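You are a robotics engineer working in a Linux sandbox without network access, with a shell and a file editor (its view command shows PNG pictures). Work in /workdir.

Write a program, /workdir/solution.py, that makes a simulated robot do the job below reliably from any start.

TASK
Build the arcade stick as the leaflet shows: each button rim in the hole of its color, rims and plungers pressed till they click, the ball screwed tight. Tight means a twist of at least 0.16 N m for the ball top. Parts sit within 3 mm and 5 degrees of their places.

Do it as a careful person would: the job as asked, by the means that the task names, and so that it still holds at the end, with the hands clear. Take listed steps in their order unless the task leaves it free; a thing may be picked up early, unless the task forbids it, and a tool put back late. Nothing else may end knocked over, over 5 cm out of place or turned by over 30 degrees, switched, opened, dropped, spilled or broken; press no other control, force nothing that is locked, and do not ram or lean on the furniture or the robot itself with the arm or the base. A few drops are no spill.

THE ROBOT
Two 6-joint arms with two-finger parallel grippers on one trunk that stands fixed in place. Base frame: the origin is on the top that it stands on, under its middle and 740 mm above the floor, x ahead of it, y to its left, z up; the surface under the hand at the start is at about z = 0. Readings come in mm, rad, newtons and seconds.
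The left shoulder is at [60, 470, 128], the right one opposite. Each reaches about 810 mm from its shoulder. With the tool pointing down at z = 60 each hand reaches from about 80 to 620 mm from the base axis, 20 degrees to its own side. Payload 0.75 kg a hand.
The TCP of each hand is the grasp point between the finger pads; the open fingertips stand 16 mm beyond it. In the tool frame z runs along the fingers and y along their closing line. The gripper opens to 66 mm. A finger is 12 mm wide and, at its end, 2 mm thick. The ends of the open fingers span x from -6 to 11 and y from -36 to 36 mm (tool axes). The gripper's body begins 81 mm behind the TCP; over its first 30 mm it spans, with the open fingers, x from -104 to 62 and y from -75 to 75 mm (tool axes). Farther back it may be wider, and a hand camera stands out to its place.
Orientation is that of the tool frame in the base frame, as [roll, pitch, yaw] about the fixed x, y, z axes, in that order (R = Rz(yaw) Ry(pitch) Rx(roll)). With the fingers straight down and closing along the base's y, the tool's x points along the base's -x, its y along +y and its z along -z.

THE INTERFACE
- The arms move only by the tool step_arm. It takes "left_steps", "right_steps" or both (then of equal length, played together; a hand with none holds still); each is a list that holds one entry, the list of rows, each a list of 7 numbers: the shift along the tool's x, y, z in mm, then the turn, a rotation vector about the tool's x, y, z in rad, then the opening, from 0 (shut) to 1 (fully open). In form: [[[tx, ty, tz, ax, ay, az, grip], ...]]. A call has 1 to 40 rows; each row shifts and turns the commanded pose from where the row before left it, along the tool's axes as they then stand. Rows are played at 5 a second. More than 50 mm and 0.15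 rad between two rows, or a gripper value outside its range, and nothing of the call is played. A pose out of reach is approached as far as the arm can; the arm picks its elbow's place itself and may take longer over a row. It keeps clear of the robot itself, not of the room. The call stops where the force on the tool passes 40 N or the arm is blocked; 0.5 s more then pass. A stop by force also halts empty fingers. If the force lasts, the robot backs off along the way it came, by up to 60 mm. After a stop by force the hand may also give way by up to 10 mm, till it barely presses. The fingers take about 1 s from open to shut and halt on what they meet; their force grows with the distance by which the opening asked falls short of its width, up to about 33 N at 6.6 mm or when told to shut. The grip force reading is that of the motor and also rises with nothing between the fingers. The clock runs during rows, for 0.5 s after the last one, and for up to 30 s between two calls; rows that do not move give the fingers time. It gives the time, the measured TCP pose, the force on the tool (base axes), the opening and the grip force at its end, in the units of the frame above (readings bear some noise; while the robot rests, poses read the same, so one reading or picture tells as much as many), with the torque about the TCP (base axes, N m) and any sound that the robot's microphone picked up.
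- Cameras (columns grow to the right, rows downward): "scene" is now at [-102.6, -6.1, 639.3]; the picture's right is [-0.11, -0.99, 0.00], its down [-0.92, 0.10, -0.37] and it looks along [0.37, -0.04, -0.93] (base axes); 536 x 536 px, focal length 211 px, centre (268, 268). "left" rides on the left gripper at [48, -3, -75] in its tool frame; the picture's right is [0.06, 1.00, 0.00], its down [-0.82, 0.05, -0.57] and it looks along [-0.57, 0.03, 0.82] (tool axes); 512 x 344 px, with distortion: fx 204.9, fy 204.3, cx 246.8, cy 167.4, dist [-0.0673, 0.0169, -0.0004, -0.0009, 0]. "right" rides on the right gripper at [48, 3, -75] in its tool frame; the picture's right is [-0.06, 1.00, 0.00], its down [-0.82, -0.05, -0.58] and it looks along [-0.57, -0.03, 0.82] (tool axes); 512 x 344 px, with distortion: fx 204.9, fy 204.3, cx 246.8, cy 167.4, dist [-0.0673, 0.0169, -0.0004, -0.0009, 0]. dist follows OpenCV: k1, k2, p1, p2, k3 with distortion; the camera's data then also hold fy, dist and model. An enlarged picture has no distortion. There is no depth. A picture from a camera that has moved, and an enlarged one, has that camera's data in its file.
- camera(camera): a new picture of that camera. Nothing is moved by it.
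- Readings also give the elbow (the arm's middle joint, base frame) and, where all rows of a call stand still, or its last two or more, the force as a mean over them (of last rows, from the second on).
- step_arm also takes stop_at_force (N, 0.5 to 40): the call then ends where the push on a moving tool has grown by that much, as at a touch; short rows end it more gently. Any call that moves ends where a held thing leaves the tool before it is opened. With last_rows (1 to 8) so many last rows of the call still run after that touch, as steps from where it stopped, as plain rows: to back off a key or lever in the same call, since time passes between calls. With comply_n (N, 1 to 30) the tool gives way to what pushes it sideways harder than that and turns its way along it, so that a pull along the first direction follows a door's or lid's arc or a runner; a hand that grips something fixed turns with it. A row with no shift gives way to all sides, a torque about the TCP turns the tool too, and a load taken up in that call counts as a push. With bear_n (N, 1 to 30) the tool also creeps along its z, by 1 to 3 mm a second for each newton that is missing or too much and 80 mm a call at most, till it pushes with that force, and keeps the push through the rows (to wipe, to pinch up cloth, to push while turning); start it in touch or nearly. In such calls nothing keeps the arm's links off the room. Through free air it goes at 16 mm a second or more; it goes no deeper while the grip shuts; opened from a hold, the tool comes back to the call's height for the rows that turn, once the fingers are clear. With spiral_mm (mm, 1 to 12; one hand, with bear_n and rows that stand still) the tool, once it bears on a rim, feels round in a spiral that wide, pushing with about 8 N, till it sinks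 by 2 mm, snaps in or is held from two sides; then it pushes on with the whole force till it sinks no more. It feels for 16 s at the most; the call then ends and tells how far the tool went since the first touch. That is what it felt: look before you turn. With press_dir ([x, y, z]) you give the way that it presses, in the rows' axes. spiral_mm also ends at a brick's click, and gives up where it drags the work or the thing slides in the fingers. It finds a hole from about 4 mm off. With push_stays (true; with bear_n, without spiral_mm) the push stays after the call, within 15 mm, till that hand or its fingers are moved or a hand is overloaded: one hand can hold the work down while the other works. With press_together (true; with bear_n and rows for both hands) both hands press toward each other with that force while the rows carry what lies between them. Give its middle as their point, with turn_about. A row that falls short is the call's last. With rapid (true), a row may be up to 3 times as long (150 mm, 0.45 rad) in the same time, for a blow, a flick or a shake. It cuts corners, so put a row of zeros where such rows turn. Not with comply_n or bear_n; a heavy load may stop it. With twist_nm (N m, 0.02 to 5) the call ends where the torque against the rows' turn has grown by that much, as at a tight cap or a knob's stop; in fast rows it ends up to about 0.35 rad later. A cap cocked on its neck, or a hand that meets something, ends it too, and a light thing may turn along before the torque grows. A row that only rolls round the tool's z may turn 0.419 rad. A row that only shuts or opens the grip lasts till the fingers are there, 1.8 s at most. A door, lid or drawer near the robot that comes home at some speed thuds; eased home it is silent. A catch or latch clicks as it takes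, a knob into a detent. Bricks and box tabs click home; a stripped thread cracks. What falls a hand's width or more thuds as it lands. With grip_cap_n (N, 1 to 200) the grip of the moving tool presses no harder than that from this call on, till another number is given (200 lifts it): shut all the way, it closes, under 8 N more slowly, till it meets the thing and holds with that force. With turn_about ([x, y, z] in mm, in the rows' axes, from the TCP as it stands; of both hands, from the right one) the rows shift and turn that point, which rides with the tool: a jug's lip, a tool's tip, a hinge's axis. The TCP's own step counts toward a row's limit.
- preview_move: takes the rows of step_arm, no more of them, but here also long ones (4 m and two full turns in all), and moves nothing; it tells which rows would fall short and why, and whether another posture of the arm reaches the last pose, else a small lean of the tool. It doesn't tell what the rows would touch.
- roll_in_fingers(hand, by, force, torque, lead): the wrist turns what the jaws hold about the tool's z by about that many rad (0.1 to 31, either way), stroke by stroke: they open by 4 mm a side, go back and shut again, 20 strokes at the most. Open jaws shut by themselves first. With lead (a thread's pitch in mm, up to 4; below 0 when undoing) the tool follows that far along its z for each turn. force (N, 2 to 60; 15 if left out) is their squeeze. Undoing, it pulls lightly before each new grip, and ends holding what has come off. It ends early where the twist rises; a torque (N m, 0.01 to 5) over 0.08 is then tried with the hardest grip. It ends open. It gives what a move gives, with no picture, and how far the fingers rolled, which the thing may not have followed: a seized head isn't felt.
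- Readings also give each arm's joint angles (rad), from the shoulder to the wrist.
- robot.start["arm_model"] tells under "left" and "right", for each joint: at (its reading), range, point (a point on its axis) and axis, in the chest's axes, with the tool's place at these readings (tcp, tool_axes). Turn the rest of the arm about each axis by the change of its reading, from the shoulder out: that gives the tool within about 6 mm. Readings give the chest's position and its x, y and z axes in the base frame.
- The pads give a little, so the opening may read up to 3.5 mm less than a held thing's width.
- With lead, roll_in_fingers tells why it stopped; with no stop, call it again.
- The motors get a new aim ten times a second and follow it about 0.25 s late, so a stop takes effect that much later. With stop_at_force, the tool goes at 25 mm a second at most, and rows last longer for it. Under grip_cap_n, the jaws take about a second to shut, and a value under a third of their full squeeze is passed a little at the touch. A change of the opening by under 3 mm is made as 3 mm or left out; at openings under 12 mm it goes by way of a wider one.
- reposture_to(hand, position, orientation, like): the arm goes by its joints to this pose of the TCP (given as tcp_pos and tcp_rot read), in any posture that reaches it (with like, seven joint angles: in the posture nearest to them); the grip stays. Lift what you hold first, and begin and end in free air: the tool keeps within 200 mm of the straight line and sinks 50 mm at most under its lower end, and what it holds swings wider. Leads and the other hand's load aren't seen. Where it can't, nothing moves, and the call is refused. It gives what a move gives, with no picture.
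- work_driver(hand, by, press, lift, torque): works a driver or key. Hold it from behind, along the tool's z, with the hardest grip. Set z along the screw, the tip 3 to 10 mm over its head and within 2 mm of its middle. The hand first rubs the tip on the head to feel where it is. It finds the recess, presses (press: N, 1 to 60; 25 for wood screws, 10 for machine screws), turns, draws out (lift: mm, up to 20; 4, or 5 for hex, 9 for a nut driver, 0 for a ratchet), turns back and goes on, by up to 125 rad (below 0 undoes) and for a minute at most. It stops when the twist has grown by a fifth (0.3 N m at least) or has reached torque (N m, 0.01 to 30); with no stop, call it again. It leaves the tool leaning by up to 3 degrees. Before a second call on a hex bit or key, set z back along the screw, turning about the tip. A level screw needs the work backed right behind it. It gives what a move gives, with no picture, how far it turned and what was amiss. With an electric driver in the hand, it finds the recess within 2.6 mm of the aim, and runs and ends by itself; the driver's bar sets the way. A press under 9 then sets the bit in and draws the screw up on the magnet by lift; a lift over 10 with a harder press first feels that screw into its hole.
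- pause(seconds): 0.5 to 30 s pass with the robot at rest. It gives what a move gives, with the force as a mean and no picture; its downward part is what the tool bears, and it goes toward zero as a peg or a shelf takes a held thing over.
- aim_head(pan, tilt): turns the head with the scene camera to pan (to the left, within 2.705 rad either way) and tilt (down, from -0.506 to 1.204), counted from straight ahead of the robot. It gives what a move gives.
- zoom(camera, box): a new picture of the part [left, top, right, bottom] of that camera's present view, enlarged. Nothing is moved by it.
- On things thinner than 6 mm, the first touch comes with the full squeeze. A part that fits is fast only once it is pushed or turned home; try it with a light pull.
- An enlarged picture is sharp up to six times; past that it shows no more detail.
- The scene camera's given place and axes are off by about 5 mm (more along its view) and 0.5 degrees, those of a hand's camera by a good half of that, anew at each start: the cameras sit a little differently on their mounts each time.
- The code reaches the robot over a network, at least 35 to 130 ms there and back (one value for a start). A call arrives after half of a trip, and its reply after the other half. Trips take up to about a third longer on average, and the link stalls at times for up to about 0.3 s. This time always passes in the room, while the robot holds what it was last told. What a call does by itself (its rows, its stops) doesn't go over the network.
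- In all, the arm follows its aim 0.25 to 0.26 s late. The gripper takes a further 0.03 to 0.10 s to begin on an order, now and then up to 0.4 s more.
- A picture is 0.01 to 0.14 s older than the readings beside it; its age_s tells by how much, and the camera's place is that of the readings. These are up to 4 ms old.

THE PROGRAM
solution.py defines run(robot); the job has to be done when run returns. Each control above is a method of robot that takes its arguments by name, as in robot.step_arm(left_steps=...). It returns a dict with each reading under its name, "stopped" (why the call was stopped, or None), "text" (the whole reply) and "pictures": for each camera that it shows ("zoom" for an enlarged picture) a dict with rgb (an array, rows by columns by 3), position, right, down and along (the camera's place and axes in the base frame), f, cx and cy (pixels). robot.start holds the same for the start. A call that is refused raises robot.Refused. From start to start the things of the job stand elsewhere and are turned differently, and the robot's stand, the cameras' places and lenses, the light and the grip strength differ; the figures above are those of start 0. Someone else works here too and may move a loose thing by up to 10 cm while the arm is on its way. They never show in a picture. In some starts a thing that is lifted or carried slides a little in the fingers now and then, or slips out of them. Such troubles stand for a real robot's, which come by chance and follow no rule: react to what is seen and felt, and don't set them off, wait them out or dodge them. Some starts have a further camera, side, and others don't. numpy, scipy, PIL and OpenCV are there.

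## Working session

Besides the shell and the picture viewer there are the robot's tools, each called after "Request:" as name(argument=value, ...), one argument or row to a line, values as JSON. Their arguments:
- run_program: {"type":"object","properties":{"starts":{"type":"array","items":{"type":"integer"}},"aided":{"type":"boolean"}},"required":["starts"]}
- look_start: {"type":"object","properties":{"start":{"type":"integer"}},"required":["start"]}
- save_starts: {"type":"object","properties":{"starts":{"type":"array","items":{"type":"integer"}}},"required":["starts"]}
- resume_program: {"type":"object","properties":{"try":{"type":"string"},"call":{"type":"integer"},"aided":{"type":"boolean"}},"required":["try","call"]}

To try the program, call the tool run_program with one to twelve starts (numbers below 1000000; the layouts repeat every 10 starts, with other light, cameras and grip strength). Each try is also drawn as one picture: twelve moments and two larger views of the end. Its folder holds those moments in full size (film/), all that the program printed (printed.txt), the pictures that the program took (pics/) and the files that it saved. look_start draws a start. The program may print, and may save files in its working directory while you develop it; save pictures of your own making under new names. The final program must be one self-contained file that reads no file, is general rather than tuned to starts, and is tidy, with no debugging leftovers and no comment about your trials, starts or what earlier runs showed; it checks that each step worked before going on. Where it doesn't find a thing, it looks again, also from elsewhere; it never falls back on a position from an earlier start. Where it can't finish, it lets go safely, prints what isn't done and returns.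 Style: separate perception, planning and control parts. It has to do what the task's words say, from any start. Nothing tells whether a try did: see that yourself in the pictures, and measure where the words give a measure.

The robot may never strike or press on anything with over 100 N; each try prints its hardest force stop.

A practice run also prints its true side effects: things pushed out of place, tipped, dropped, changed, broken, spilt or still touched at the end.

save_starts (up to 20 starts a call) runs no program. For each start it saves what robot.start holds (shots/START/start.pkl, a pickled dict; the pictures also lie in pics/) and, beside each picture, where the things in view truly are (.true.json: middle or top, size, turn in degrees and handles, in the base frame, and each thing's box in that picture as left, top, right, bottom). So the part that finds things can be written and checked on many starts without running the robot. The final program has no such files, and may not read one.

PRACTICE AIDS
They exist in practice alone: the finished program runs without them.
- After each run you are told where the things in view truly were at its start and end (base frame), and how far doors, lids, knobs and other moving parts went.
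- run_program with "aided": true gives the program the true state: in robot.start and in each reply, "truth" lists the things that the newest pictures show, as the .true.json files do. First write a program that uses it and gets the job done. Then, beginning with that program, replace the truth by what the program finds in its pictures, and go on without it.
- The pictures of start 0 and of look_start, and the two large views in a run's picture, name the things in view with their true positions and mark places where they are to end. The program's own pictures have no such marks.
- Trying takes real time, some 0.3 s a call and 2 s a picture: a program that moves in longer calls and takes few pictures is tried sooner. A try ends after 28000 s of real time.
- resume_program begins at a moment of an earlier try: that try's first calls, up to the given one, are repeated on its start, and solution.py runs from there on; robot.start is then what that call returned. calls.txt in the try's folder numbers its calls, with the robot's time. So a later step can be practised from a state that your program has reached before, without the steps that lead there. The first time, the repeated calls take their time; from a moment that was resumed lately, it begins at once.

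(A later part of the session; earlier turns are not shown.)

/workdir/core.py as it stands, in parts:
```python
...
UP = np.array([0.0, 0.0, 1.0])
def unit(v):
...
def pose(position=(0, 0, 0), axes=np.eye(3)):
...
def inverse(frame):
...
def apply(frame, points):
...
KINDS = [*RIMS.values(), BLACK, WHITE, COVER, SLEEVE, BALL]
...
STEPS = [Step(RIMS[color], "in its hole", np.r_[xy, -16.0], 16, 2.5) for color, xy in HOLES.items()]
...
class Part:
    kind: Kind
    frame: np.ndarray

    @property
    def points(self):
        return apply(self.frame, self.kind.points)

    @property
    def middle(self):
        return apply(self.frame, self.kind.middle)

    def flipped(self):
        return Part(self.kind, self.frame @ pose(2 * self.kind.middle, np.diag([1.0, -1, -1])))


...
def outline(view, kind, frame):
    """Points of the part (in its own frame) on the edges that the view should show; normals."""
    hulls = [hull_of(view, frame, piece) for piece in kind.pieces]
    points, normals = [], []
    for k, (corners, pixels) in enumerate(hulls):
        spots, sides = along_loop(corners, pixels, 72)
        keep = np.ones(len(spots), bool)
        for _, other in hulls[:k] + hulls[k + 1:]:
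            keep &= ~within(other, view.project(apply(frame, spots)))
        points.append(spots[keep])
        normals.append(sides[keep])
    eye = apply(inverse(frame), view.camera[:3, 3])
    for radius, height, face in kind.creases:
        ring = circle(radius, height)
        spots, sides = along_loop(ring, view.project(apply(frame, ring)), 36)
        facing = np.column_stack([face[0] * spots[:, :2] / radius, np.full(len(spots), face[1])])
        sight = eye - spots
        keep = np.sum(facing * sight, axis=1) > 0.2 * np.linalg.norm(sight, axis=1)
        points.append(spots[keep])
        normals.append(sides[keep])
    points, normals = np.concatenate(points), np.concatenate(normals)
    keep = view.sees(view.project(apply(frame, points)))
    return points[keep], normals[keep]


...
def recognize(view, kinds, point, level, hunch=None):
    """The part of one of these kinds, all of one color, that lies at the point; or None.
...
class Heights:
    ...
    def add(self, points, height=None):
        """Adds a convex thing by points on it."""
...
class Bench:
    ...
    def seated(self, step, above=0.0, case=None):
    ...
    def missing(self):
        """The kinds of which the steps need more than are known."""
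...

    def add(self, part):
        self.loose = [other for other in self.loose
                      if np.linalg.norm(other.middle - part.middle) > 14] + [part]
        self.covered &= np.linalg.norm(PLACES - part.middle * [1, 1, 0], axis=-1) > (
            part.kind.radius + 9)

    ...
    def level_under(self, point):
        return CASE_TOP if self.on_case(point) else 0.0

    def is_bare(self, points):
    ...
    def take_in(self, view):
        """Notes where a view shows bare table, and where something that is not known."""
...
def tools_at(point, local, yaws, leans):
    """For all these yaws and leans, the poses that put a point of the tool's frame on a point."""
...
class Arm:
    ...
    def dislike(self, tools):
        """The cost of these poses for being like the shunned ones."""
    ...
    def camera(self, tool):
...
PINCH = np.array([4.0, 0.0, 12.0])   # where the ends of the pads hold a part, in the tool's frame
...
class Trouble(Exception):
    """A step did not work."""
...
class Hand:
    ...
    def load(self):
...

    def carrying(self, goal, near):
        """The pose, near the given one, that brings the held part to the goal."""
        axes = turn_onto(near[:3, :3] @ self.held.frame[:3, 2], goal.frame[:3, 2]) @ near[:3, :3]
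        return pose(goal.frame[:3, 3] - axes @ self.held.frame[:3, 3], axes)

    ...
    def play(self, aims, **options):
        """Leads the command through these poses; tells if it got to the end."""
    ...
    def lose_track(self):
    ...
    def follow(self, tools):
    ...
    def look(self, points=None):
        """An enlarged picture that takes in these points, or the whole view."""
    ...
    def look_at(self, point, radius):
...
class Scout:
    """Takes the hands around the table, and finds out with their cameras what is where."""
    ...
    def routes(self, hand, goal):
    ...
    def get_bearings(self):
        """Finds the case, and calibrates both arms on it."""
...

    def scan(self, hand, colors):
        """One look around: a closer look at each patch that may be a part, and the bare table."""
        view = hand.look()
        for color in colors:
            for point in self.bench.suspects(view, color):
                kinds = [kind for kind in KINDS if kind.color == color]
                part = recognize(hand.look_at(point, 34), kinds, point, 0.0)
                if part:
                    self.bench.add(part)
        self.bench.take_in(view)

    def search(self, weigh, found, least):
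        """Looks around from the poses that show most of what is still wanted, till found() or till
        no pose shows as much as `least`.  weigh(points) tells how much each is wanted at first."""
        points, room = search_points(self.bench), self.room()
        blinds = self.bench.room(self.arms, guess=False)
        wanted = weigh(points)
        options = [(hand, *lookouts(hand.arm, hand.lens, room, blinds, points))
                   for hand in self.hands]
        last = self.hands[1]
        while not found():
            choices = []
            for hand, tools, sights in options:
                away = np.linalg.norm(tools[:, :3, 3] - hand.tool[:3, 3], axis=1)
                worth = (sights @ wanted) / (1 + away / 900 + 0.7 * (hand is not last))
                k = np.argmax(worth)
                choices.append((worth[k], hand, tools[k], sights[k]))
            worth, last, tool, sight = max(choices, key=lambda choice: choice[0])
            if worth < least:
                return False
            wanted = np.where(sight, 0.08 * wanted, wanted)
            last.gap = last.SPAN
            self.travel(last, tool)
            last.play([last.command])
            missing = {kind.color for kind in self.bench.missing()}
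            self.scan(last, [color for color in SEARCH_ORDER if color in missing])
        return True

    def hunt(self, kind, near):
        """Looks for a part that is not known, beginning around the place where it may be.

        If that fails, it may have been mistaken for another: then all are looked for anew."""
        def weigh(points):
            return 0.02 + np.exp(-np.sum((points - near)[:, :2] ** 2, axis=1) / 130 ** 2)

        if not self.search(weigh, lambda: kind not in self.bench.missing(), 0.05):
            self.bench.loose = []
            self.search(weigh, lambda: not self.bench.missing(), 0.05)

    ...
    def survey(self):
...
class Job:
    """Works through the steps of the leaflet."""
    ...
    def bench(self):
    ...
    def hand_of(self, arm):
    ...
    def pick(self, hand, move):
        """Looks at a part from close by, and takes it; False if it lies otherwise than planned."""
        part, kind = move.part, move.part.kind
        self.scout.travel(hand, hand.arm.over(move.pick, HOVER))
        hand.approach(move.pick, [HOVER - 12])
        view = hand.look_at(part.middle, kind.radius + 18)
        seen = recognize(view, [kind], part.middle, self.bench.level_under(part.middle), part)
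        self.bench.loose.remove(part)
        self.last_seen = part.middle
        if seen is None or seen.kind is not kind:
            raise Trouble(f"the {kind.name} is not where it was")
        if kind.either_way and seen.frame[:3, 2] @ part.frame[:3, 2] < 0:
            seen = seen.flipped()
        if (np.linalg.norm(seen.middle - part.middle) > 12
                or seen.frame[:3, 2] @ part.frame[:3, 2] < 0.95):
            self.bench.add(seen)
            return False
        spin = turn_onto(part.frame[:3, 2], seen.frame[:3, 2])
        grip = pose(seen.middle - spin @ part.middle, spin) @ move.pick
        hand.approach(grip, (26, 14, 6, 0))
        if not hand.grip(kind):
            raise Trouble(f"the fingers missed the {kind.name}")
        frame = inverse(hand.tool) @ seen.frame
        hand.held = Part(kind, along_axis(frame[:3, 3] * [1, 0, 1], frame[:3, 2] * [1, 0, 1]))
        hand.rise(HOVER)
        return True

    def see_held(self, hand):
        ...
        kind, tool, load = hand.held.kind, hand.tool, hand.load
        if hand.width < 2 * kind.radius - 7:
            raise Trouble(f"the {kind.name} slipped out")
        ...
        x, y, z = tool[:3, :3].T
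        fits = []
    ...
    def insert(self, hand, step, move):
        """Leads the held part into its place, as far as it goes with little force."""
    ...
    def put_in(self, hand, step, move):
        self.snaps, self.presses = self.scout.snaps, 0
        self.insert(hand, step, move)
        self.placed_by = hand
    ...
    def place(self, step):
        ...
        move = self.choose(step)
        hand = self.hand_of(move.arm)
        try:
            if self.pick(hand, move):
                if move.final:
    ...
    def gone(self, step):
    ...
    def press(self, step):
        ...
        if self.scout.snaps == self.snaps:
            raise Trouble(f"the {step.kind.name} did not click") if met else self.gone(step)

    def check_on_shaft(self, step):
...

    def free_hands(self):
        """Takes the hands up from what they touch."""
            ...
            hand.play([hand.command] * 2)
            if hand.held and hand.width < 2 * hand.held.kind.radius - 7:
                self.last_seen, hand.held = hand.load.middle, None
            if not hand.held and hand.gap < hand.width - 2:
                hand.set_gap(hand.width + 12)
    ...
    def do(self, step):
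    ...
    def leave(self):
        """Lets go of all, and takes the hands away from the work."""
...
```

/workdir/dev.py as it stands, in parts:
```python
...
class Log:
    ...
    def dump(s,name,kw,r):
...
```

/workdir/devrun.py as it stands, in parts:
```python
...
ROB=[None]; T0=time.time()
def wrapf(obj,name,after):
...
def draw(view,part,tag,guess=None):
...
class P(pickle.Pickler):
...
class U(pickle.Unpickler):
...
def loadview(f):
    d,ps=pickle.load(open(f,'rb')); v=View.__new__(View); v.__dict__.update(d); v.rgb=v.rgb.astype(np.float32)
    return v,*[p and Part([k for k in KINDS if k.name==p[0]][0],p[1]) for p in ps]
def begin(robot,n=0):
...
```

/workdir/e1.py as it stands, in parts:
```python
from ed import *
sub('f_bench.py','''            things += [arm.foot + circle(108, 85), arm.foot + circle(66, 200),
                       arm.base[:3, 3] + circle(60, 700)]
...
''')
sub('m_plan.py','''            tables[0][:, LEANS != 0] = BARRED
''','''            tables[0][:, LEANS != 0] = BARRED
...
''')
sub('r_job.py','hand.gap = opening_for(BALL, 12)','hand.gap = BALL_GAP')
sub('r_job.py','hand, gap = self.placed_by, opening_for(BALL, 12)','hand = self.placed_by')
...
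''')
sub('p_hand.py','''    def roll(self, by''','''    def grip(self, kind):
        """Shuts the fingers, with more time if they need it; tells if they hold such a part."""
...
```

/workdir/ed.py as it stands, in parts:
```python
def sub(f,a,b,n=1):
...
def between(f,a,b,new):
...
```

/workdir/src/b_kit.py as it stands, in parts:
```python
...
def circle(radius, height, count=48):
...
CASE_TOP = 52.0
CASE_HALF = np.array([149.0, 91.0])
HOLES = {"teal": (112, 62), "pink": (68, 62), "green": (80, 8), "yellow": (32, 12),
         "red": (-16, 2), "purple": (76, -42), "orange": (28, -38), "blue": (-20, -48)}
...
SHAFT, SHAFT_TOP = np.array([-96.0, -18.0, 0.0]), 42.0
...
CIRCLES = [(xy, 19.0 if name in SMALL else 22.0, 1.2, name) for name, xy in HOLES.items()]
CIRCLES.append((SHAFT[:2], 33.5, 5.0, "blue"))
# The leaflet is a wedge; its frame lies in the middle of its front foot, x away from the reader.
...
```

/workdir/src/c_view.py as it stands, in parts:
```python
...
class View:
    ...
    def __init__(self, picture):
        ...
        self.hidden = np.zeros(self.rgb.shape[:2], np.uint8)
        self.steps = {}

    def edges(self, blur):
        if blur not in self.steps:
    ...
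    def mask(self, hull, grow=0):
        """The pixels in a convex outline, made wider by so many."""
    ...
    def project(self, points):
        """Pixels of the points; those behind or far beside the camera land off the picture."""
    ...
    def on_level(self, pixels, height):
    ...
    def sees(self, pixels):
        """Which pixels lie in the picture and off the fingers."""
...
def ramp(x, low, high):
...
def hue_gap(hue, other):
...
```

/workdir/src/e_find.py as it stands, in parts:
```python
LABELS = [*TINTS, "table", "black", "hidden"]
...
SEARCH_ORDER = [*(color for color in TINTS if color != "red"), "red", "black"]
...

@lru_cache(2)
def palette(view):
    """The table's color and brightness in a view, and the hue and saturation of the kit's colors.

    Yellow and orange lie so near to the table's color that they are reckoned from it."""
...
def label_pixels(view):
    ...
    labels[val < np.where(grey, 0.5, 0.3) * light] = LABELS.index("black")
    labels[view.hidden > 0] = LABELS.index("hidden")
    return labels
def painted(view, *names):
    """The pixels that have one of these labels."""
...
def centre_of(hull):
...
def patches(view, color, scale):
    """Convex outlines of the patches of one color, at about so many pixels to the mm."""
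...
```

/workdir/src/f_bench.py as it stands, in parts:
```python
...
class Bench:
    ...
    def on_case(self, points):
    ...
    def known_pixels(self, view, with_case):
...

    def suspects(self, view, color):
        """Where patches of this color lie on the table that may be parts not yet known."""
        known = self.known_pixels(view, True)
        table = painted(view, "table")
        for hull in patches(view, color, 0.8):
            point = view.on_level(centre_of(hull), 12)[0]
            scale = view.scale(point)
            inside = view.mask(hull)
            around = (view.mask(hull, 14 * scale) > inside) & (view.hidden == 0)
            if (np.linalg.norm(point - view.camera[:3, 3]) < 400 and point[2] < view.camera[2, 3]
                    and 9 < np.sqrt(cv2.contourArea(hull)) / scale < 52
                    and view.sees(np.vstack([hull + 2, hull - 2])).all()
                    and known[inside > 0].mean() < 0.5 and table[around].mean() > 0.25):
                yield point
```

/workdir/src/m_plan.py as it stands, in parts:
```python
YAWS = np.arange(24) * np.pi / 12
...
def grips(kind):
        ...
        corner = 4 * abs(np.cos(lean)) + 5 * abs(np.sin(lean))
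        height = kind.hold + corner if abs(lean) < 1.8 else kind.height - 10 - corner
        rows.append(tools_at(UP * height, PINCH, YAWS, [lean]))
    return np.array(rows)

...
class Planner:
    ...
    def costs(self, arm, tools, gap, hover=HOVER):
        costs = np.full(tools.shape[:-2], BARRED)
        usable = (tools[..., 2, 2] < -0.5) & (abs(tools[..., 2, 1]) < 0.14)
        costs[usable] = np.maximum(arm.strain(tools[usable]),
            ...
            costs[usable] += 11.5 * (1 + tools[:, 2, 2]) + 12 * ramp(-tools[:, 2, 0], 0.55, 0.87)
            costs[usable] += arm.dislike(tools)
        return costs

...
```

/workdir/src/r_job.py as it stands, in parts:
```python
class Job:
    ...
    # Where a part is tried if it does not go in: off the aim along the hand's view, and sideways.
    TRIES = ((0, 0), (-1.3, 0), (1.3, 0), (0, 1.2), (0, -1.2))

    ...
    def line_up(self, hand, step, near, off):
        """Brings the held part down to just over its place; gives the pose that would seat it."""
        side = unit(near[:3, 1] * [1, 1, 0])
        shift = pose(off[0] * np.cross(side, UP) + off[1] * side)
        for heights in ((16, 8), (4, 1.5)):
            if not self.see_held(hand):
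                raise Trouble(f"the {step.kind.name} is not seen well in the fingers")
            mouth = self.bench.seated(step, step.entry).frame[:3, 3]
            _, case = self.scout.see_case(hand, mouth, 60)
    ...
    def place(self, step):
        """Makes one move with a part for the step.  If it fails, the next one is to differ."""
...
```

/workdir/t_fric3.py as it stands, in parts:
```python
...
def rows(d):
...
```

View /workdir/a.png

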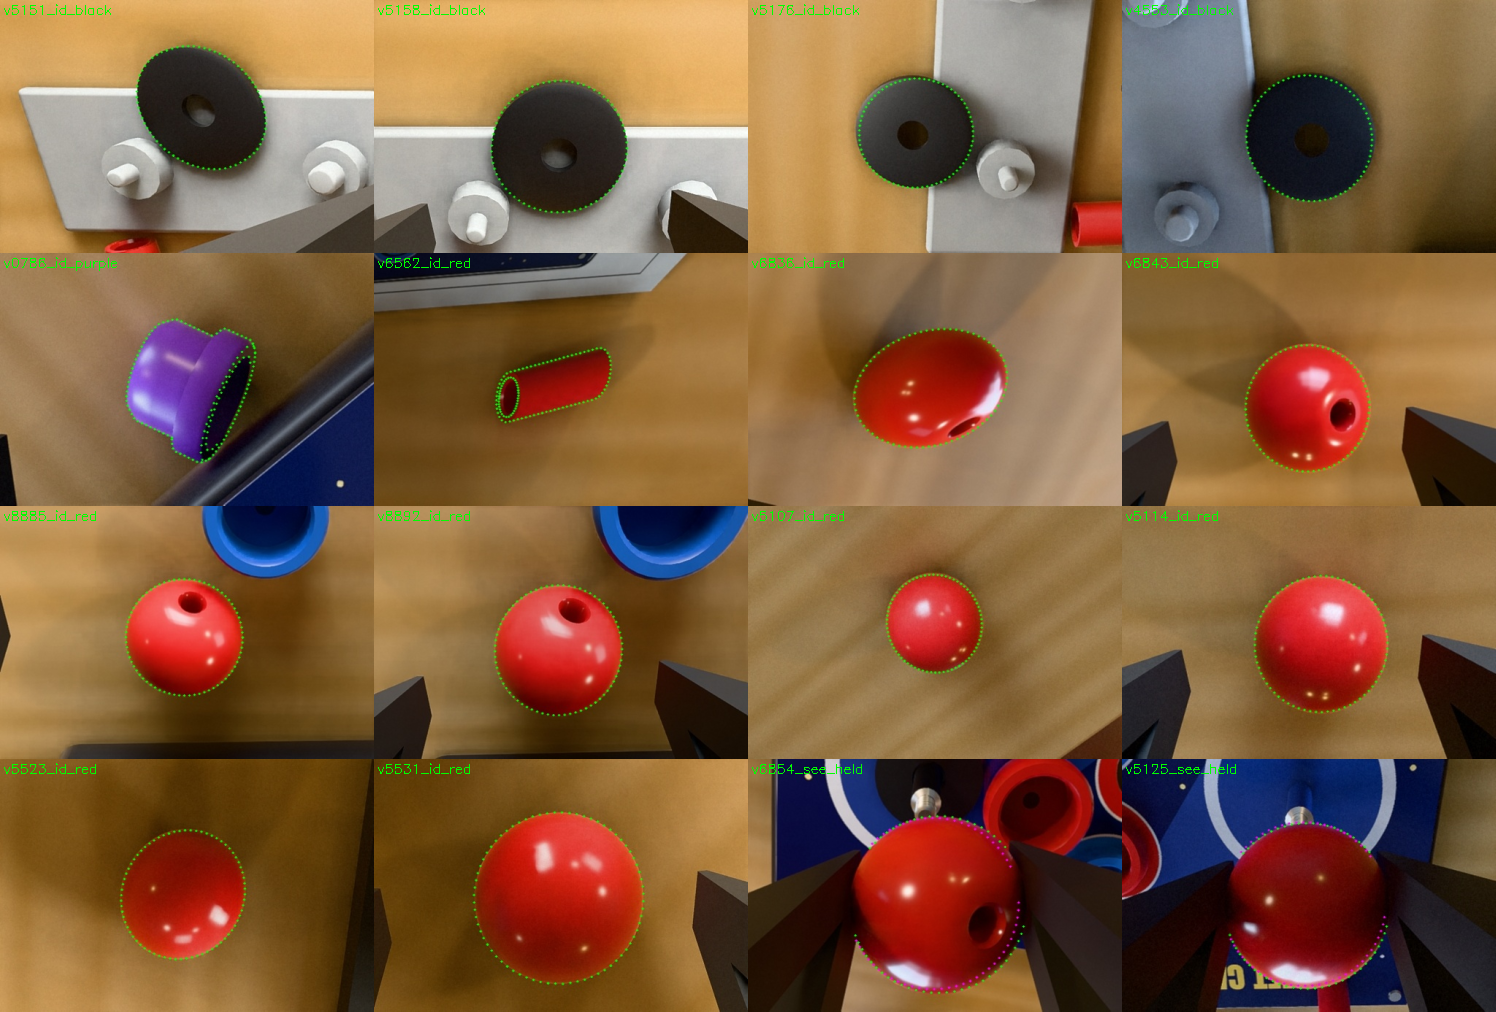

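```bash
cd /workdir && cp -r src old/src_039 && cat > e2.py <<'E'
from ed import *
# upside-down rims by the flange; sideways lean for lying parts
sub('m_plan.py','''        height = kind.hold + corner if abs(lean) < 1.8 else kind.height - 10 - corner
        rows.append(tools_at(UP * height, PINCH, YAWS, [lean]))
''','''        rows.append(tools_at(UP * (kind.hold + corner * (abs(lean) < 2.1)), PINCH, YAWS, [lean]))
''')
sub('m_plan.py','(abs(tools[..., 2, 1]) < 0.14)','(abs(tools[..., 2, 1]) < 0.55)')
sub('m_plan.py','''            costs[usable] += arm.dislike(tools)
''','''            costs[usable] += 40 * ramp(abs(tools[:, 2, 1]), 0.14, 0.55) + arm.dislike(tools)
''')
# aim
sub('r_job.py','((0, 0), (-1.3, 0), (1.3, 0), (0, 1.2), (0, -1.2))','((0, 0), (1.3, 0), (-1.3, 0), (0, 1.2), (0, -1.2))')
sub('r_job.py','''        """Brings the held part down to just over its place; gives the pose that would seat it."""
        side = unit(near[:3, 1] * [1, 1, 0])
        shift = pose(off[0] * np.cross(side, UP) + off[1] * side)
''','''        """Brings the held part down to just over its place; gives the pose that would seat it.

        A hand that leans much aims a little short, as its wrist gives way at the touch."""
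        side, level = unit(near[:3, 1] * [1, 1, 0]), near[:3, 2] * [1, 1, 0]
        short = 1.2 * ramp(np.linalg.norm(level), 0.6, 0.78) * level
        shift = pose(off[0] * np.cross(side, UP) + off[1] * side - short)
''')
# case top
sub('c_view.py','''        self.steps = {}

''','''        self.case = None   # the case's pose, where parts are to be told from the print on its top
        self.steps = {}

''')
sub('e_find.py','''@lru_cache(2)
def label_pixels(view):
    """For each pixel, which of the LABELS it looks like.  Shade deepens the table's color."""
''','''def like_print(view, labels, navy):
    """The pixels that look as the print on the case's top does at their place."""
    pixels = np.indices(labels.shape)[::-1].reshape(2, -1).T + 0.5
    spots = apply(inverse(view.case), view.on_level(pixels, CASE_TOP))[:, :2]
    spots = spots.reshape(*labels.shape, 2)
    like = navy & np.all(abs(spots) < CASE_HALF, axis=-1)
    for xy, radius, width, color in CIRCLES:
        beyond = np.linalg.norm(spots - xy, axis=-1) - radius
        like |= (abs(beyond) < width / 2 + 2) & (labels == LABELS.index("white"))
        if xy in HOLES.values():
            like |= (beyond < 2) & np.isin(labels, [LABELS.index(color), LABELS.index("black")])
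    return like


@lru_cache(2)
def label_pixels(view):
    """For each pixel, which of the LABELS it looks like.

    Shade deepens the table's color.  The print on the case counts as table."""
''')
sub('b_kit.py','CIRCLES.append((SHAFT[:2], 33.5','CIRCLES.append((tuple(SHAFT[:2]), 33.5')
sub('e_find.py','''    labels[view.hidden > 0]''','''    if view.case is not None:
        navy = (hue_gap(hue, 228) < 22) & (sat > 0.45) & (val < 0.75 * light)
        labels[like_print(view, labels, navy)] = LABELS.index("table")
    labels[view.hidden > 0]''')
between('f_bench.py','    def suspects(self',None,'''    def suspects(self, view, color):
        """Where patches of this color lie that may be parts not yet known."""
        known = self.known_pixels(view, view.case is None)
        table = painted(view, "table")
        for hull in patches(view, color, 0.8):
            point = view.on_level(centre_of(hull), CASE_TOP + 8)[0]
            if view.case is None or not self.on_case(point):
                point = view.on_level(centre_of(hull), 12)[0]
            scale = view.scale(point)
            inside = view.mask(hull)
            around = (view.mask(hull, 14 * scale) > inside) & (view.hidden == 0)
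            if (np.linalg.norm(point - view.camera[:3, 3]) < 400 and point[2] < view.camera[2, 3]
                    and 9 < np.sqrt(cv2.contourArea(hull)) / scale < 52
                    and view.sees(np.vstack([hull + 2, hull - 2])).all()
                    and known[inside > 0].mean() < 0.5 and table[around].mean() > 0.25):
                yield point
''')
E
python3 e2.py && ./build.sh && sed -i 's/v.rgb=v.rgb.astype(np.float32)$/v.rgb=v.rgb.astype(np.float32); v.__dict__.setdefault("case",None)/' devrun.py && cat > t_top.py <<'E'
from devrun import *
import glob
class Fake: start=None; Refused=Exception
ROB[0]=Fake()
COL={'teal':(170,200,0),'pink':(180,120,255),'green':(0,200,0),'yellow':(0,255,255),'red':(0,0,255),'purple':(200,0,150),'orange':(0,130,255),'blue':(255,80,0),'white':(255,255,255),'table':(90,110,120),'black':(0,0,0),'hidden':(50,50,50)}
ims=[]
for arg in sys.argv[1:]:
    s,a,b,k=arg.split(':'); d=glob.glob(f'runs/039_start{s}')[0]; got=0
    for f in sorted(glob.glob(d+'/v/v*_scan.pkl')):
        n=int(f.split('/')[-1][1:5])
        if not int(a)<=n<=int(b) or got>=int(k): continue
        v,_,_=loadview(f); be=U(open(d+f'/v/b{n:04d}.pkl','rb')).load(); v.case=be.case
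        if not v.sees(v.project(be.case[:3,3][None])).all(): continue
        got+=1
        im=np.ascontiguousarray(v.rgb.astype(np.uint8)[:,:,::-1]); lab=np.array([COL[l] for l in LABELS],np.uint8)[label_pixels(v)]
        for c in SEARCH_ORDER:
            for p in be.suspects(v,c):
                u=v.project(p).astype(int); cv2.circle(im,tuple(u),14,COL[c] if c!='black' else (128,128,128),2)
        cv2.putText(im,f'{s} {n}',(5,20),0,0.6,(255,255,255),2); ims+=[im,lab]
while len(ims)%4: ims.append(0*ims[0])
cv2.imwrite('a.png',cv2.resize(np.vstack([np.hstack(ims[i:i+4]) for i in range(0,len(ims),4)]),None,fx=0.8,fy=0.8,interpolation=cv2.INTER_AREA))
E
python3 t_top.py 113:205:300:1 113:745:800:1 114:185:260:1 114:1420:1500:1 115:690:760:1 115:1040:1100:1 118:4810:4900:1 113:5430:5700:1 114:3420:3700:1
```

```text
(no output)
```

View /workdir/a.png

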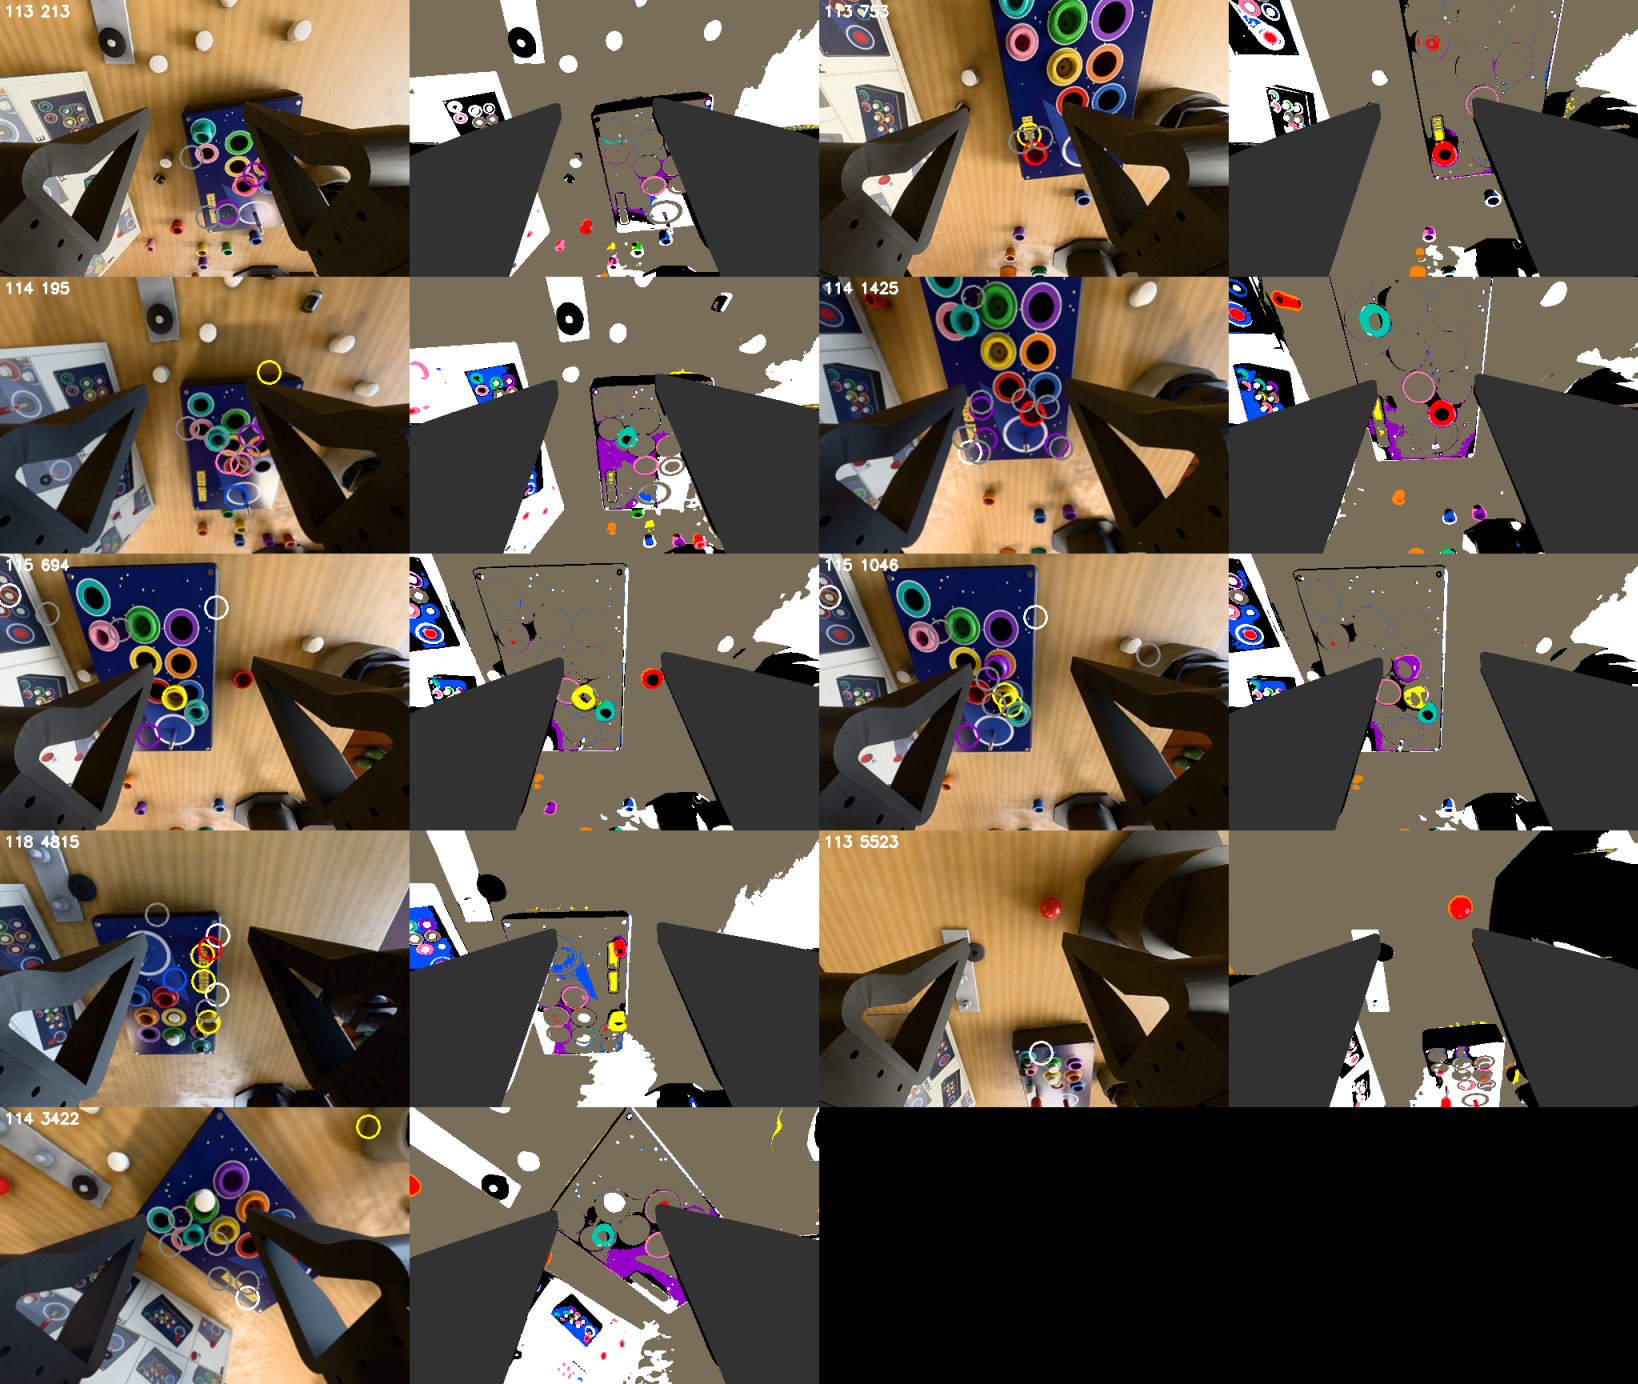

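```bash
cd /workdir && cat > e3.py <<'E'
from ed import *
sub('e_find.py','(hue_gap(hue, 228) < 22) & (sat > 0.45)','(hue_gap(hue, 235) < 28) & (sat > 0.25)')
sub('d_outline.py','''    keep = view.sees(view.project(apply(frame, points)))
    return''','''    spots = apply(frame, points)
    keep = view.sees(view.project(spots))
    if view.case is not None:
        keep &= spots[:, 2] > CASE_TOP - 4
    return''')
sub('f_bench.py','''        return CASE_TOP if self.on_case(point) else 0.0
''','''        """The height at which a part rests at this point: lower than the top in an open hole."""
        if not self.on_case(point):
            return 0.0
        holes = [self.seated(step).middle for step in STEPS[:len(HOLES)] if step not in self.done]
        return CASE_TOP - 13 * any(np.linalg.norm((hole - point)[:2]) < 9 for hole in holes)
''')
sub('f_bench.py','''    def add(self, part):
''','''    def add(self, part):
        part = Part(part.kind, pose(UP * max(-part.points[:, 2].min(), 0)) @ part.frame)
''')
between('q_scout.py','    def scan(self','    def search(','''    def inspect(self, hand, kinds, point, radius, hunch=None):
        """The part of one of these kinds that a close look shows at a point, if any."""
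        view, level = hand.look_at(point, radius), self.bench.level_under(point)
        view.case = self.bench.case if level else None
        return recognize(view, kinds, point, level, hunch)

    def scan(self, hand, colors, with_top):
        """One look around: a closer look at each patch that may be a part, and the bare table."""
        view = hand.look()
        view.case = self.bench.case if with_top else None
        for color in colors:
            kinds = [kind for kind in KINDS if kind.color == color]
            for point in self.bench.suspects(view, color):
                part = self.inspect(hand, kinds, point, 34)
                if part:
                    self.bench.add(part)
        self.bench.take_in(view)

''')
sub('q_scout.py','def search(self, weigh, found, least):','def search(self, weigh, found, least, with_top=False):')
sub('q_scout.py','if color in missing])','if color in missing], with_top)')
sub('q_scout.py','''        """Looks for a part that is not known, beginning around the place where it may be.
''','''        """Looks for a lost part, also on the case, beginning around the place where it may be.
''')
sub('q_scout.py','lambda: kind not in self.bench.missing(), 0.05):','lambda: kind not in self.bench.missing(), 0.05, with_top=True):')
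sub('r_job.py','''        view = hand.look_at(part.middle, kind.radius + 18)
        seen = recognize(view, [kind], part.middle, self.bench.level_under(part.middle), part)
''','''        seen = self.scout.inspect(hand, [kind], part.middle, kind.radius + 18, part)
''')
sub('r_job.py','''        self.snaps, self.presses = self.scout.snaps, 0
        self.insert''','''        self.insert''')
sub('r_job.py','''        hand = self.hand_of(move.arm)
        try:''','''        hand = self.hand_of(move.arm)
        self.snaps, self.presses = self.scout.snaps, 0
        try:''')
sub('r_job.py','''            raise Trouble(f"the {step.kind.name} did not click") if met else self.gone(step)
''','''            there = met and self.presses < 7
            raise Trouble(f"the {step.kind.name} did not click") if there else self.gone(step)
''')
sub('r_job.py','''    def free_hands(self):''','''    def note_slip(self, hand):
        """The held part is gone.  If that was right over its place, it may have fallen in."""
        self.last_seen, hand.held = hand.load.middle, None
        place = self.bench.seated(STEPS[len(self.bench.done)]).middle
        if np.linalg.norm((self.last_seen - place)[:2]) < 12:
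            self.placed_by = hand

    def free_hands(self):''')
sub('r_job.py','''            if hand.held and hand.width < 2 * hand.held.kind.radius - 7:
                self.last_seen, hand.held = hand.load.middle, None
''','''            if hand.has_lost:
                self.note_slip(hand)
''')
sub('r_job.py','if hand.width < 2 * kind.radius - 7:','if hand.has_lost:')
sub('p_hand.py','''    def carrying(self''','''    @property
    def has_lost(self):
        return self.held is not None and self.width < 2 * self.held.kind.radius - 7

    def carrying(self''')
E
python3 e3.py && ./build.sh && awk 'length>100' core.py; cat > droptest.py <<'E'
"""dev: lets go of some parts once on their way, to exercise the recovery"""
from devrun import *
import devrun, core
def drops(robot,which=range(19),steps=range(19),lo=0.0,hi=1.0,seed=0):
    r=begin(robot,0); dice=np.random.default_rng(seed+int(robot.start['left_tcp_pos'][0]*10)); todo=[False]
    mv=Scout.move
    def move(s,hand,goal):
        if hand.held and todo[0]:
            todo[0]=False; route=s.routes(hand,goal)[0]; k=int(dice.uniform(lo,hi)*len(route))
            if k: hand.follow(route[:k])
            print(f'DROP [{r.n}]',hand.held.kind.name,'at',hand.load.middle,'over case' if s.bench.on_case(hand.load.middle) else 'over table')
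            hand.gap=min(66,hand.width+8); hand.play([hand.command]); hand.gap=0; hand.play([hand.command]); hand.lose_track()
            raise Trouble('dropped')
        return mv(s,hand,goal)
    Scout.move=move
    def ti(_,b,view):
        if b.leaflet is not None: draw(view,None,'scan'); P(open(f'v/b{r.n:04d}.pkl','wb')).dump(b)
    wrapf(Bench,'take_in',ti)
    job=Job(r)
    try:
        job.scout.get_bearings(); job.scout.survey()
        for k in steps:
            todo[0]=k in which
            try: job.do(STEPS[k]); print('DONE',STEPS[k])
            except Stuck as e:
                print('STUCK',STEPS[k],e); break
        job.leave()
    except Exception: traceback.print_exc(file=sys.stdout)
    print('END',r.n,r.t,time.time()-T0)
E
cat > solution.py <<'E'
import sys; sys.path.insert(0,'/workdir')
from droptest import *
def run(robot): drops(robot,which=range(18))
E
python3 -c "import core"
```

```text
(no output)
```

Request:
run_program(
  starts=[113,114,115,118],
)

```text
start 113: the program ran to its end; ended at 1018 s after 718 calls; force stops 0; side effects: none; picture: runs/040_start113/film.png
truly, at the start (base frame, mm): arcade stick case middle [183.0, -55.0, 47.0], turned -83.0 degrees; dust cover middle [385.0, -288.0, 15.0], turned -93.0 degrees; shaft sleeve middle [419.0, -432.0, 7.0], turned 91.0 degrees; red button rim middle [332.0, 137.0, 12.0], turned 157.0 degrees; yellow button rim middle [269.0, 244.0, 12.0], turned -54.0 degrees; green button rim middle [194.0, 243.0, 12.0], turned 173.0 degrees; blue button rim middle [119.0, 190.0, 12.0], turned -152.0 degrees; orange button rim middle [296.0, 428.0, 12.0], turned 82.0 degrees; purple button rim middle [267.0, 325.0, 12.0], turned -32.0 degrees; pink button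 rim middle [419.0, 220.0, 12.0], turned 168.0 degrees; teal button rim middle [336.0, 59.0, 12.0], turned -83.0 degrees; white plunger middle [218.0, -336.0, 11.0], turned 119.0 degrees; white plunger middle [253.0, -285.0, 11.0], turned 75.0 degrees; white plunger middle [322.0, -258.0, 11.0], turned 79.0 degrees; white plunger middle [452.0, -392.0, 11.0], turned 30.0 degrees; white plunger middle [333.0, -78.0, 11.0], turned -93.0 degrees
truly, at the end (base frame, mm): arcade stick case middle [183.0, -55.0, 47.0], turned -83.0 degrees; dust cover middle [385.0, -288.0, 15.0], turned -93.0 degrees; shaft sleeve middle [419.0, -432.0, 7.0], turned 91.0 degrees; red button rim middle [332.0, 138.0, 12.0], turned 157.0 degrees; yellow button rim middle [216.0, 29.0, 64.0], turned -21.0 degrees; green button rim middle [200.0, -137.0, 48.0], turned 98.0 degrees; blue button rim middle [119.0, 190.0, 12.0], turned -152.0 degrees; orange button rim middle [296.0, 428.0, 12.0], turned 82.0 degrees; purple button rim middle [267.0, 325.0, 12.0], turned -32.0 degrees; pink button rim middle [252.0, -119.0, 48.0], turned -113.0 degrees; teal button rim middle [257.0, -162.0, 48.0], turned -122.0 degrees; white plunger middle [218.0, -336.0, 11.0], turned 119.0 degrees; white plunger middle [253.0, -285.0, 11.0], turned 75.0 degrees; white plunger middle [322.0, -258.0, 11.0], turned 79.0 degrees; white plunger middle [452.0, -392.0, 11.0], turned 30.0 degrees; white plunger middle [333.0, -78.0, 11.0], turned -93.0 degrees

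start 114: the program ran to its end; ended at 1066 s after 770 calls; force stops 0; side effects: none; picture: runs/040_start114/film.png
truly, at the start (base frame, mm): arcade stick case middle [255.0, -50.0, 47.0], turned -90.0 degrees; dust cover middle [367.0, -284.0, 15.0], turned -87.0 degrees; shaft sleeve middle [424.0, -156.0, 14.0], turned -61.0 degrees; red button rim middle [64.0, 322.0, 12.0], turned 175.0 degrees; yellow button rim middle [219.0, 239.0, 12.0], turned -109.0 degrees; green button rim middle [258.0, 164.0, 12.0], turned -162.0 degrees; blue button rim middle [217.0, 316.0, 12.0], turned -125.0 degrees; orange button rim middle [328.0, 249.0, 12.0], turned 76.0 degrees; purple button rim middle [129.0, 316.0, 12.0], turned 69.0 degrees; pink button rim middle [26.0, 220.0, 12.0], turned -73.0 degrees; teal button rim middle [137.0, 249.0, 12.0], turned -86.0 degrees; white plunger middle [36.0, -164.0, 11.0], turned 46.0 degrees; white plunger middle [300.0, -264.0, 11.0], turned -1.0 degrees; white plunger middle [265.0, -329.0, 11.0], turned -63.0 degrees; white plunger middle [102.0, -237.0, 11.0], turned 28.0 degrees; white plunger middle [377.0, -208.0, 11.0], turned 122.0 degrees
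truly, at the end (base frame, mm): arcade stick case middle [255.0, -50.0, 47.0], turned -90.0 degrees; dust cover middle [367.0, -284.0, 15.0], turned -87.0 degrees; shaft sleeve middle [424.0, -156.0, 14.0], turned -61.0 degrees; red button rim middle [64.0, 322.0, 12.0], turned 175.0 degrees; yellow button rim middle [244.0, 120.0, 16.0], turned -122.0 degrees; green button rim middle [261.0, -134.0, 48.0], turned 20.0 degrees; blue button rim middle [217.0, 316.0, 12.0], turned -125.0 degrees; orange button rim middle [328.0, 249.0, 12.0], turned 76.0 degrees; purple button rim middle [129.0, 316.0, 12.0], turned 69.0 degrees; pink button rim middle [315.0, -122.0, 48.0], turned 107.0 degrees; teal button rim middle [315.0, -166.0, 48.0], turned -101.0 degrees; white plunger middle [36.0, -164.0, 11.0], turned 46.0 degrees; white plunger middle [300.0, -264.0, 11.0], turned -1.0 degrees; white plunger middle [265.0, -329.0, 11.0], turned -63.0 degrees; white plunger middle [102.0, -237.0, 11.0], turned 28.0 degrees; white plunger middle [377.0, -208.0, 11.0], turned 122.0 degrees

start 115: the program ran to its end; ended at 1337 s after 991 calls; force stops 0; side effects: none; picture: runs/040_start115/film.png
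truly, at the start (base frame, mm): arcade stick case middle [325.0, -8.0, 47.0], turned -91.0 degrees; dust cover middle [398.0, -237.0, 15.0], turned -90.0 degrees; shaft sleeve middle [347.0, -268.0, 14.0], turned 177.0 degrees; red button rim middle [184.0, 3.0, 12.0], turned -44.0 degrees; yellow button rim middle [104.0, 202.0, 12.0], turned -166.0 degrees; green button rim middle [369.0, 240.0, 12.0], turned 55.0 degrees; blue button rim middle [214.0, 410.0, 12.0], turned 84.0 degrees; orange button rim middle [459.0, 293.0, 12.0], turned -37.0 degrees; purple button rim middle [451.0, 421.0, 12.0], turned -123.0 degrees; pink button rim middle [231.0, 317.0, 12.0], turned 85.0 degrees; teal button rim middle [164.0, 184.0, 12.0], turned 156.0 degrees; white plunger middle [340.0, -455.0, 11.0], turned 5.0 degrees; white plunger middle [542.0, -276.0, 11.0], turned 47.0 degrees; white plunger middle [78.0, -51.0, 11.0], turned -15.0 degrees; white plunger middle [245.0, -240.0, 11.0], turned 35.0 degrees; white plunger middle [411.0, -471.0, 11.0], turned -126.0 degrees
truly, at the end (base frame, mm): arcade stick case middle [325.0, -8.0, 47.0], turned -91.0 degrees; dust cover middle [398.0, -237.0, 15.0], turned -90.0 degrees; shaft sleeve middle [355.0, -290.0, 7.0], turned -160.0 degrees; red button rim middle [325.0, 4.0, 48.0], turned 28.0 degrees; yellow button rim middle [334.0, -44.0, 48.0], turned 144.0 degrees; green button rim middle [329.0, -92.0, 48.0], turned 148.0 degrees; blue button rim middle [275.0, 9.0, 48.0], turned -49.0 degrees; orange button rim middle [285.0, -39.0, 48.0], turned 40.0 degrees; purple button rim middle [280.0, -87.0, 48.0], turned -11.0 degrees; pink button rim middle [384.0, -81.0, 48.0], turned 76.0 degrees; teal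 button rim middle [383.0, -125.0, 48.0], turned -132.0 degrees; white plunger middle [340.0, -455.0, 11.0], turned 5.0 degrees; white plunger middle [542.0, -276.0, 11.0], turned 47.0 degrees; white plunger middle [78.0, -51.0, 11.0], turned -15.0 degrees; white plunger middle [245.0, -240.0, 11.0], turned 35.0 degrees; white plunger middle [411.0, -471.0, 11.0], turned -126.0 degrees

start 118: the program ran to its end; ended at 99 s after 74 calls; force stops 0; side effects: none; picture: runs/040_start118/film.png
truly, at the start (base frame, mm): arcade stick case middle [312.0, -10.0, 47.0], turned 87.0 degrees; dust cover middle [459.0, -180.0, 15.0], turned -92.0 degrees; shaft sleeve middle [150.0, -104.0, 14.0], turned -169.0 degrees; red button rim middle [470.0, 196.0, 12.0], turned -3.0 degrees; yellow button rim middle [132.0, 20.0, 12.0], turned -59.0 degrees; green button rim middle [164.0, 278.0, 12.0], turned -8.0 degrees; blue button rim middle [392.0, 380.0, 12.0], turned 130.0 degrees; orange button rim middle [263.0, 410.0, 12.0], turned 166.0 degrees; purple button rim middle [312.0, 286.0, 12.0], turned 113.0 degrees; pink button rim middle [241.0, 232.0, 12.0], turned -158.0 degrees; teal button rim middle [310.0, 208.0, 12.0], turned 16.0 degrees; white plunger middle [264.0, -244.0, 11.0], turned -18.0 degrees; white plunger middle [525.0, -349.0, 11.0], turned 126.0 degrees; white plunger middle [98.0, -224.0, 11.0], turned 62.0 degrees; white plunger middle [159.0, -42.0, 11.0], turned -178.0 degrees; white plunger middle [454.0, 96.0, 11.0], turned -8.0 degrees
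truly, at the end (base frame, mm): arcade stick case middle [281.0, -67.0, 47.0], turned 88.0 degrees; dust cover middle [459.0, -180.0, 15.0], turned -92.0 degrees; shaft sleeve middle [150.0, -104.0, 14.0], turned -169.0 degrees; red button rim middle [470.0, 196.0, 12.0], turned -3.0 degrees; yellow button rim middle [132.0, 20.0, 12.0], turned -59.0 degrees; green button rim middle [164.0, 278.0, 12.0], turned -8.0 degrees; blue button rim middle [392.0, 380.0, 12.0], turned 130.0 degrees; orange button rim middle [263.0, 410.0, 12.0], turned 166.0 degrees; purple button rim middle [312.0, 286.0, 12.0], turned 113.0 degrees; pink button rim middle [241.0, 232.0, 12.0], turned -158.0 degrees; teal button rim middle [310.0, 208.0, 12.0], turned 16.0 degrees; white plunger middle [264.0, -244.0, 11.0], turned -18.0 degrees; white plunger middle [525.0, -349.0, 11.0], turned 126.0 degrees; white plunger middle [98.0, -224.0, 11.0], turned 62.0 degrees; white plunger middle [159.0, -42.0, 11.0], turned -178.0 degrees; white plunger middle [454.0, 96.0, 11.0], turned -8.0 degrees
```

```bash
cd /workdir && cat > dsum.sh <<'E'
for d in runs/$1*; do echo == $d; grep -E "^(DROP|DONE|STUCK|END|Traceback|[A-Za-z]*Error)|^[a-z ]+(in|on) .*: " $d/out.txt | grep -v ": dropped" | cut -c1-130 | uniq -c | cut -c5-; done
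E
bash dsum.sh 040; tail -22 runs/040_start118/out.txt | cut -c1-170
```

```text
== runs/040_start113
  1 DROP [187] teal rim at [ 251.7 -142.8  106.1] over case
  1 DONE teal rim in its hole
  1 DROP [266] pink rim at [384.5 166.3 109.6] over table
  1 DONE pink rim in its hole
  1 DROP [346] green rim at [267.9 251.6 139.2] over table
  1 DONE green rim in its hole
  1 DROP [461] yellow rim at [207.2  28.4 106.3] over case
  1 STUCK yellow rim in its hole no yellow rim was found that a hand can use
  1 END 718 1017.5 887.1929202079773
== runs/040_start114
  1 DROP [183] teal rim at [ 301.5 -118.2  155.3] over case
  1 DONE teal rim in its hole
  1 DROP [294] pink rim at [312.7 -41.  108.7] over case
  1 DONE pink rim in its hole
  1 DROP [376] green rim at [221.1 227.9 151.4] over table
  1 DONE green rim in its hole
  1 DROP [490] yellow rim at [249.2 110.2 148.7] over table
  1 yellow rim in its hole: no hand can bring the yellow rim to its place
  1 STUCK yellow rim in its hole no yellow rim was found that a hand can use
  1 END 770 1066.2 963.0949447154999
== runs/040_start115
  1 DROP [179] teal rim at [261.1  34.7 106.8] over case
  1 DONE teal rim in its hole
  1 DROP [288] pink rim at [352.6 356.3 104.6] over table
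  1 DONE pink rim in its hole
  1 DROP [362] green rim at [300.7 174.5 154.2] over table
  1 DONE green rim in its hole
  1 DROP [436] yellow rim at [289.2   2.  115.5] over case
  1 DONE yellow rim in its hole
  1 DROP [515] red rim at [240.9  33.2 114.2] over case
  1 DONE red rim in its hole
  1 DROP [596] purple rim at [268.8 -77.8 152.4] over case
  1 DONE purple rim in its hole
  1 DROP [634] orange rim at [387.8 322.  150.8] over table
  1 DONE orange rim in its hole
  1 DROP [706] blue rim at [206.8 414.2 152.9] over table
  1 DONE blue rim in its hole
  1 DROP [820] black plunger at [ 303.1 -206.   167.2] over table
  1 DONE black plunger in the teal rim
  1 STUCK black plunger in the pink rim too many tries
  1 END 991 1336.8 1278.9801986217499
== runs/040_start118
  1 Traceback (most recent call last):
  1 END 74 99.2 76.1691780090332
  cal [0.06, 0.08, 0.11, 0.11, 0.14, 0.06, 0.14, 0.12] [ 0.2  0.1 -0.5  0.7  1.4 -1.7] [-0.1 -2.   2.2] [28.1 59.3  0.8] [0.04, 0.17]
 [39] t=51/40 move left [378.1 529.2 200. ] off [-1.5  1.7 -1.  -0.1  0.3 -0.3]
 [41] t=59/44 move right [275.5 -40.5 146.8] off [ 0.2  0.2 -0.8 -0.1  0.2  0.1]
 [45] t=62/47 move right [288.1 -16.9 227.3] off [-2.2  0.7 -1.1  0.1  0.2  0.1]
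 [49] t=71/52 move right [ 285.  -110.1  190.1] off [-0.5  0.4 -2.3 -0.2  0.3  0.3]
 [53] t=74/55 move right [312.5  -4.7 161.3] off [ 1.4 -0.2  0.2  0.  -0.1  0.1]
 [57] t=78/59 move right [262.3 -31.9 143.6] off [-0.   1.6 -0.9 -0.3  0.1 -0.2]
 [61] t=83/62 move right [256.3  13.5 143.6] off [-1.6  1.1 -0.3  0.   0.4 -0. ]
 [65] t=88/66 move right [350.2 -64.6 214.4] off [ 1.3 -0.  -0.9 -0.1 -0.1  0.2]
  cal [0.14, 0.14, 0.12, 0.16, 0.16, 0.12, 0.07] [-1.3 -0.2 -0.1  5.   0.4  2.4] [-2.  -0.5  0.6] [33.2 56.7 -0.5] [0.25, 0.24]
 [69] t=92/70 move right [295.3 -71.9 214.4] off [ 0.6 -0.7 -0.6 -0.2 -0.   0.1]
  cal [0.17, 0.09, 0.13, 0.18, 0.17, 0.12, 0.11, 0.12] [-1.3 -0.2 -0.1  5.   0.4  2.4] [-2.  -0.4  0.6] [33.4 56.6 -0.7] [0.29, 0.23]
 [73] t=99/75 move right [ 383.4 -413.5  200. ] off [-0.9  0.4  0.  -0.   0.2 -0.3]
  [74] camera:  taken
Traceback (most recent call last):
  File "/workdir/droptest.py", line 21, in drops
    job.scout.get_bearings(); job.scout.survey()
    ~~~~~~~~~~~~~~~~~~~~~~^^
  File "/workdir/core.py", line 1743, in get_bearings
    raise Trouble("the case was moved")
core.Trouble: the case was moved
END 74 99.2 76.1691780090332
```

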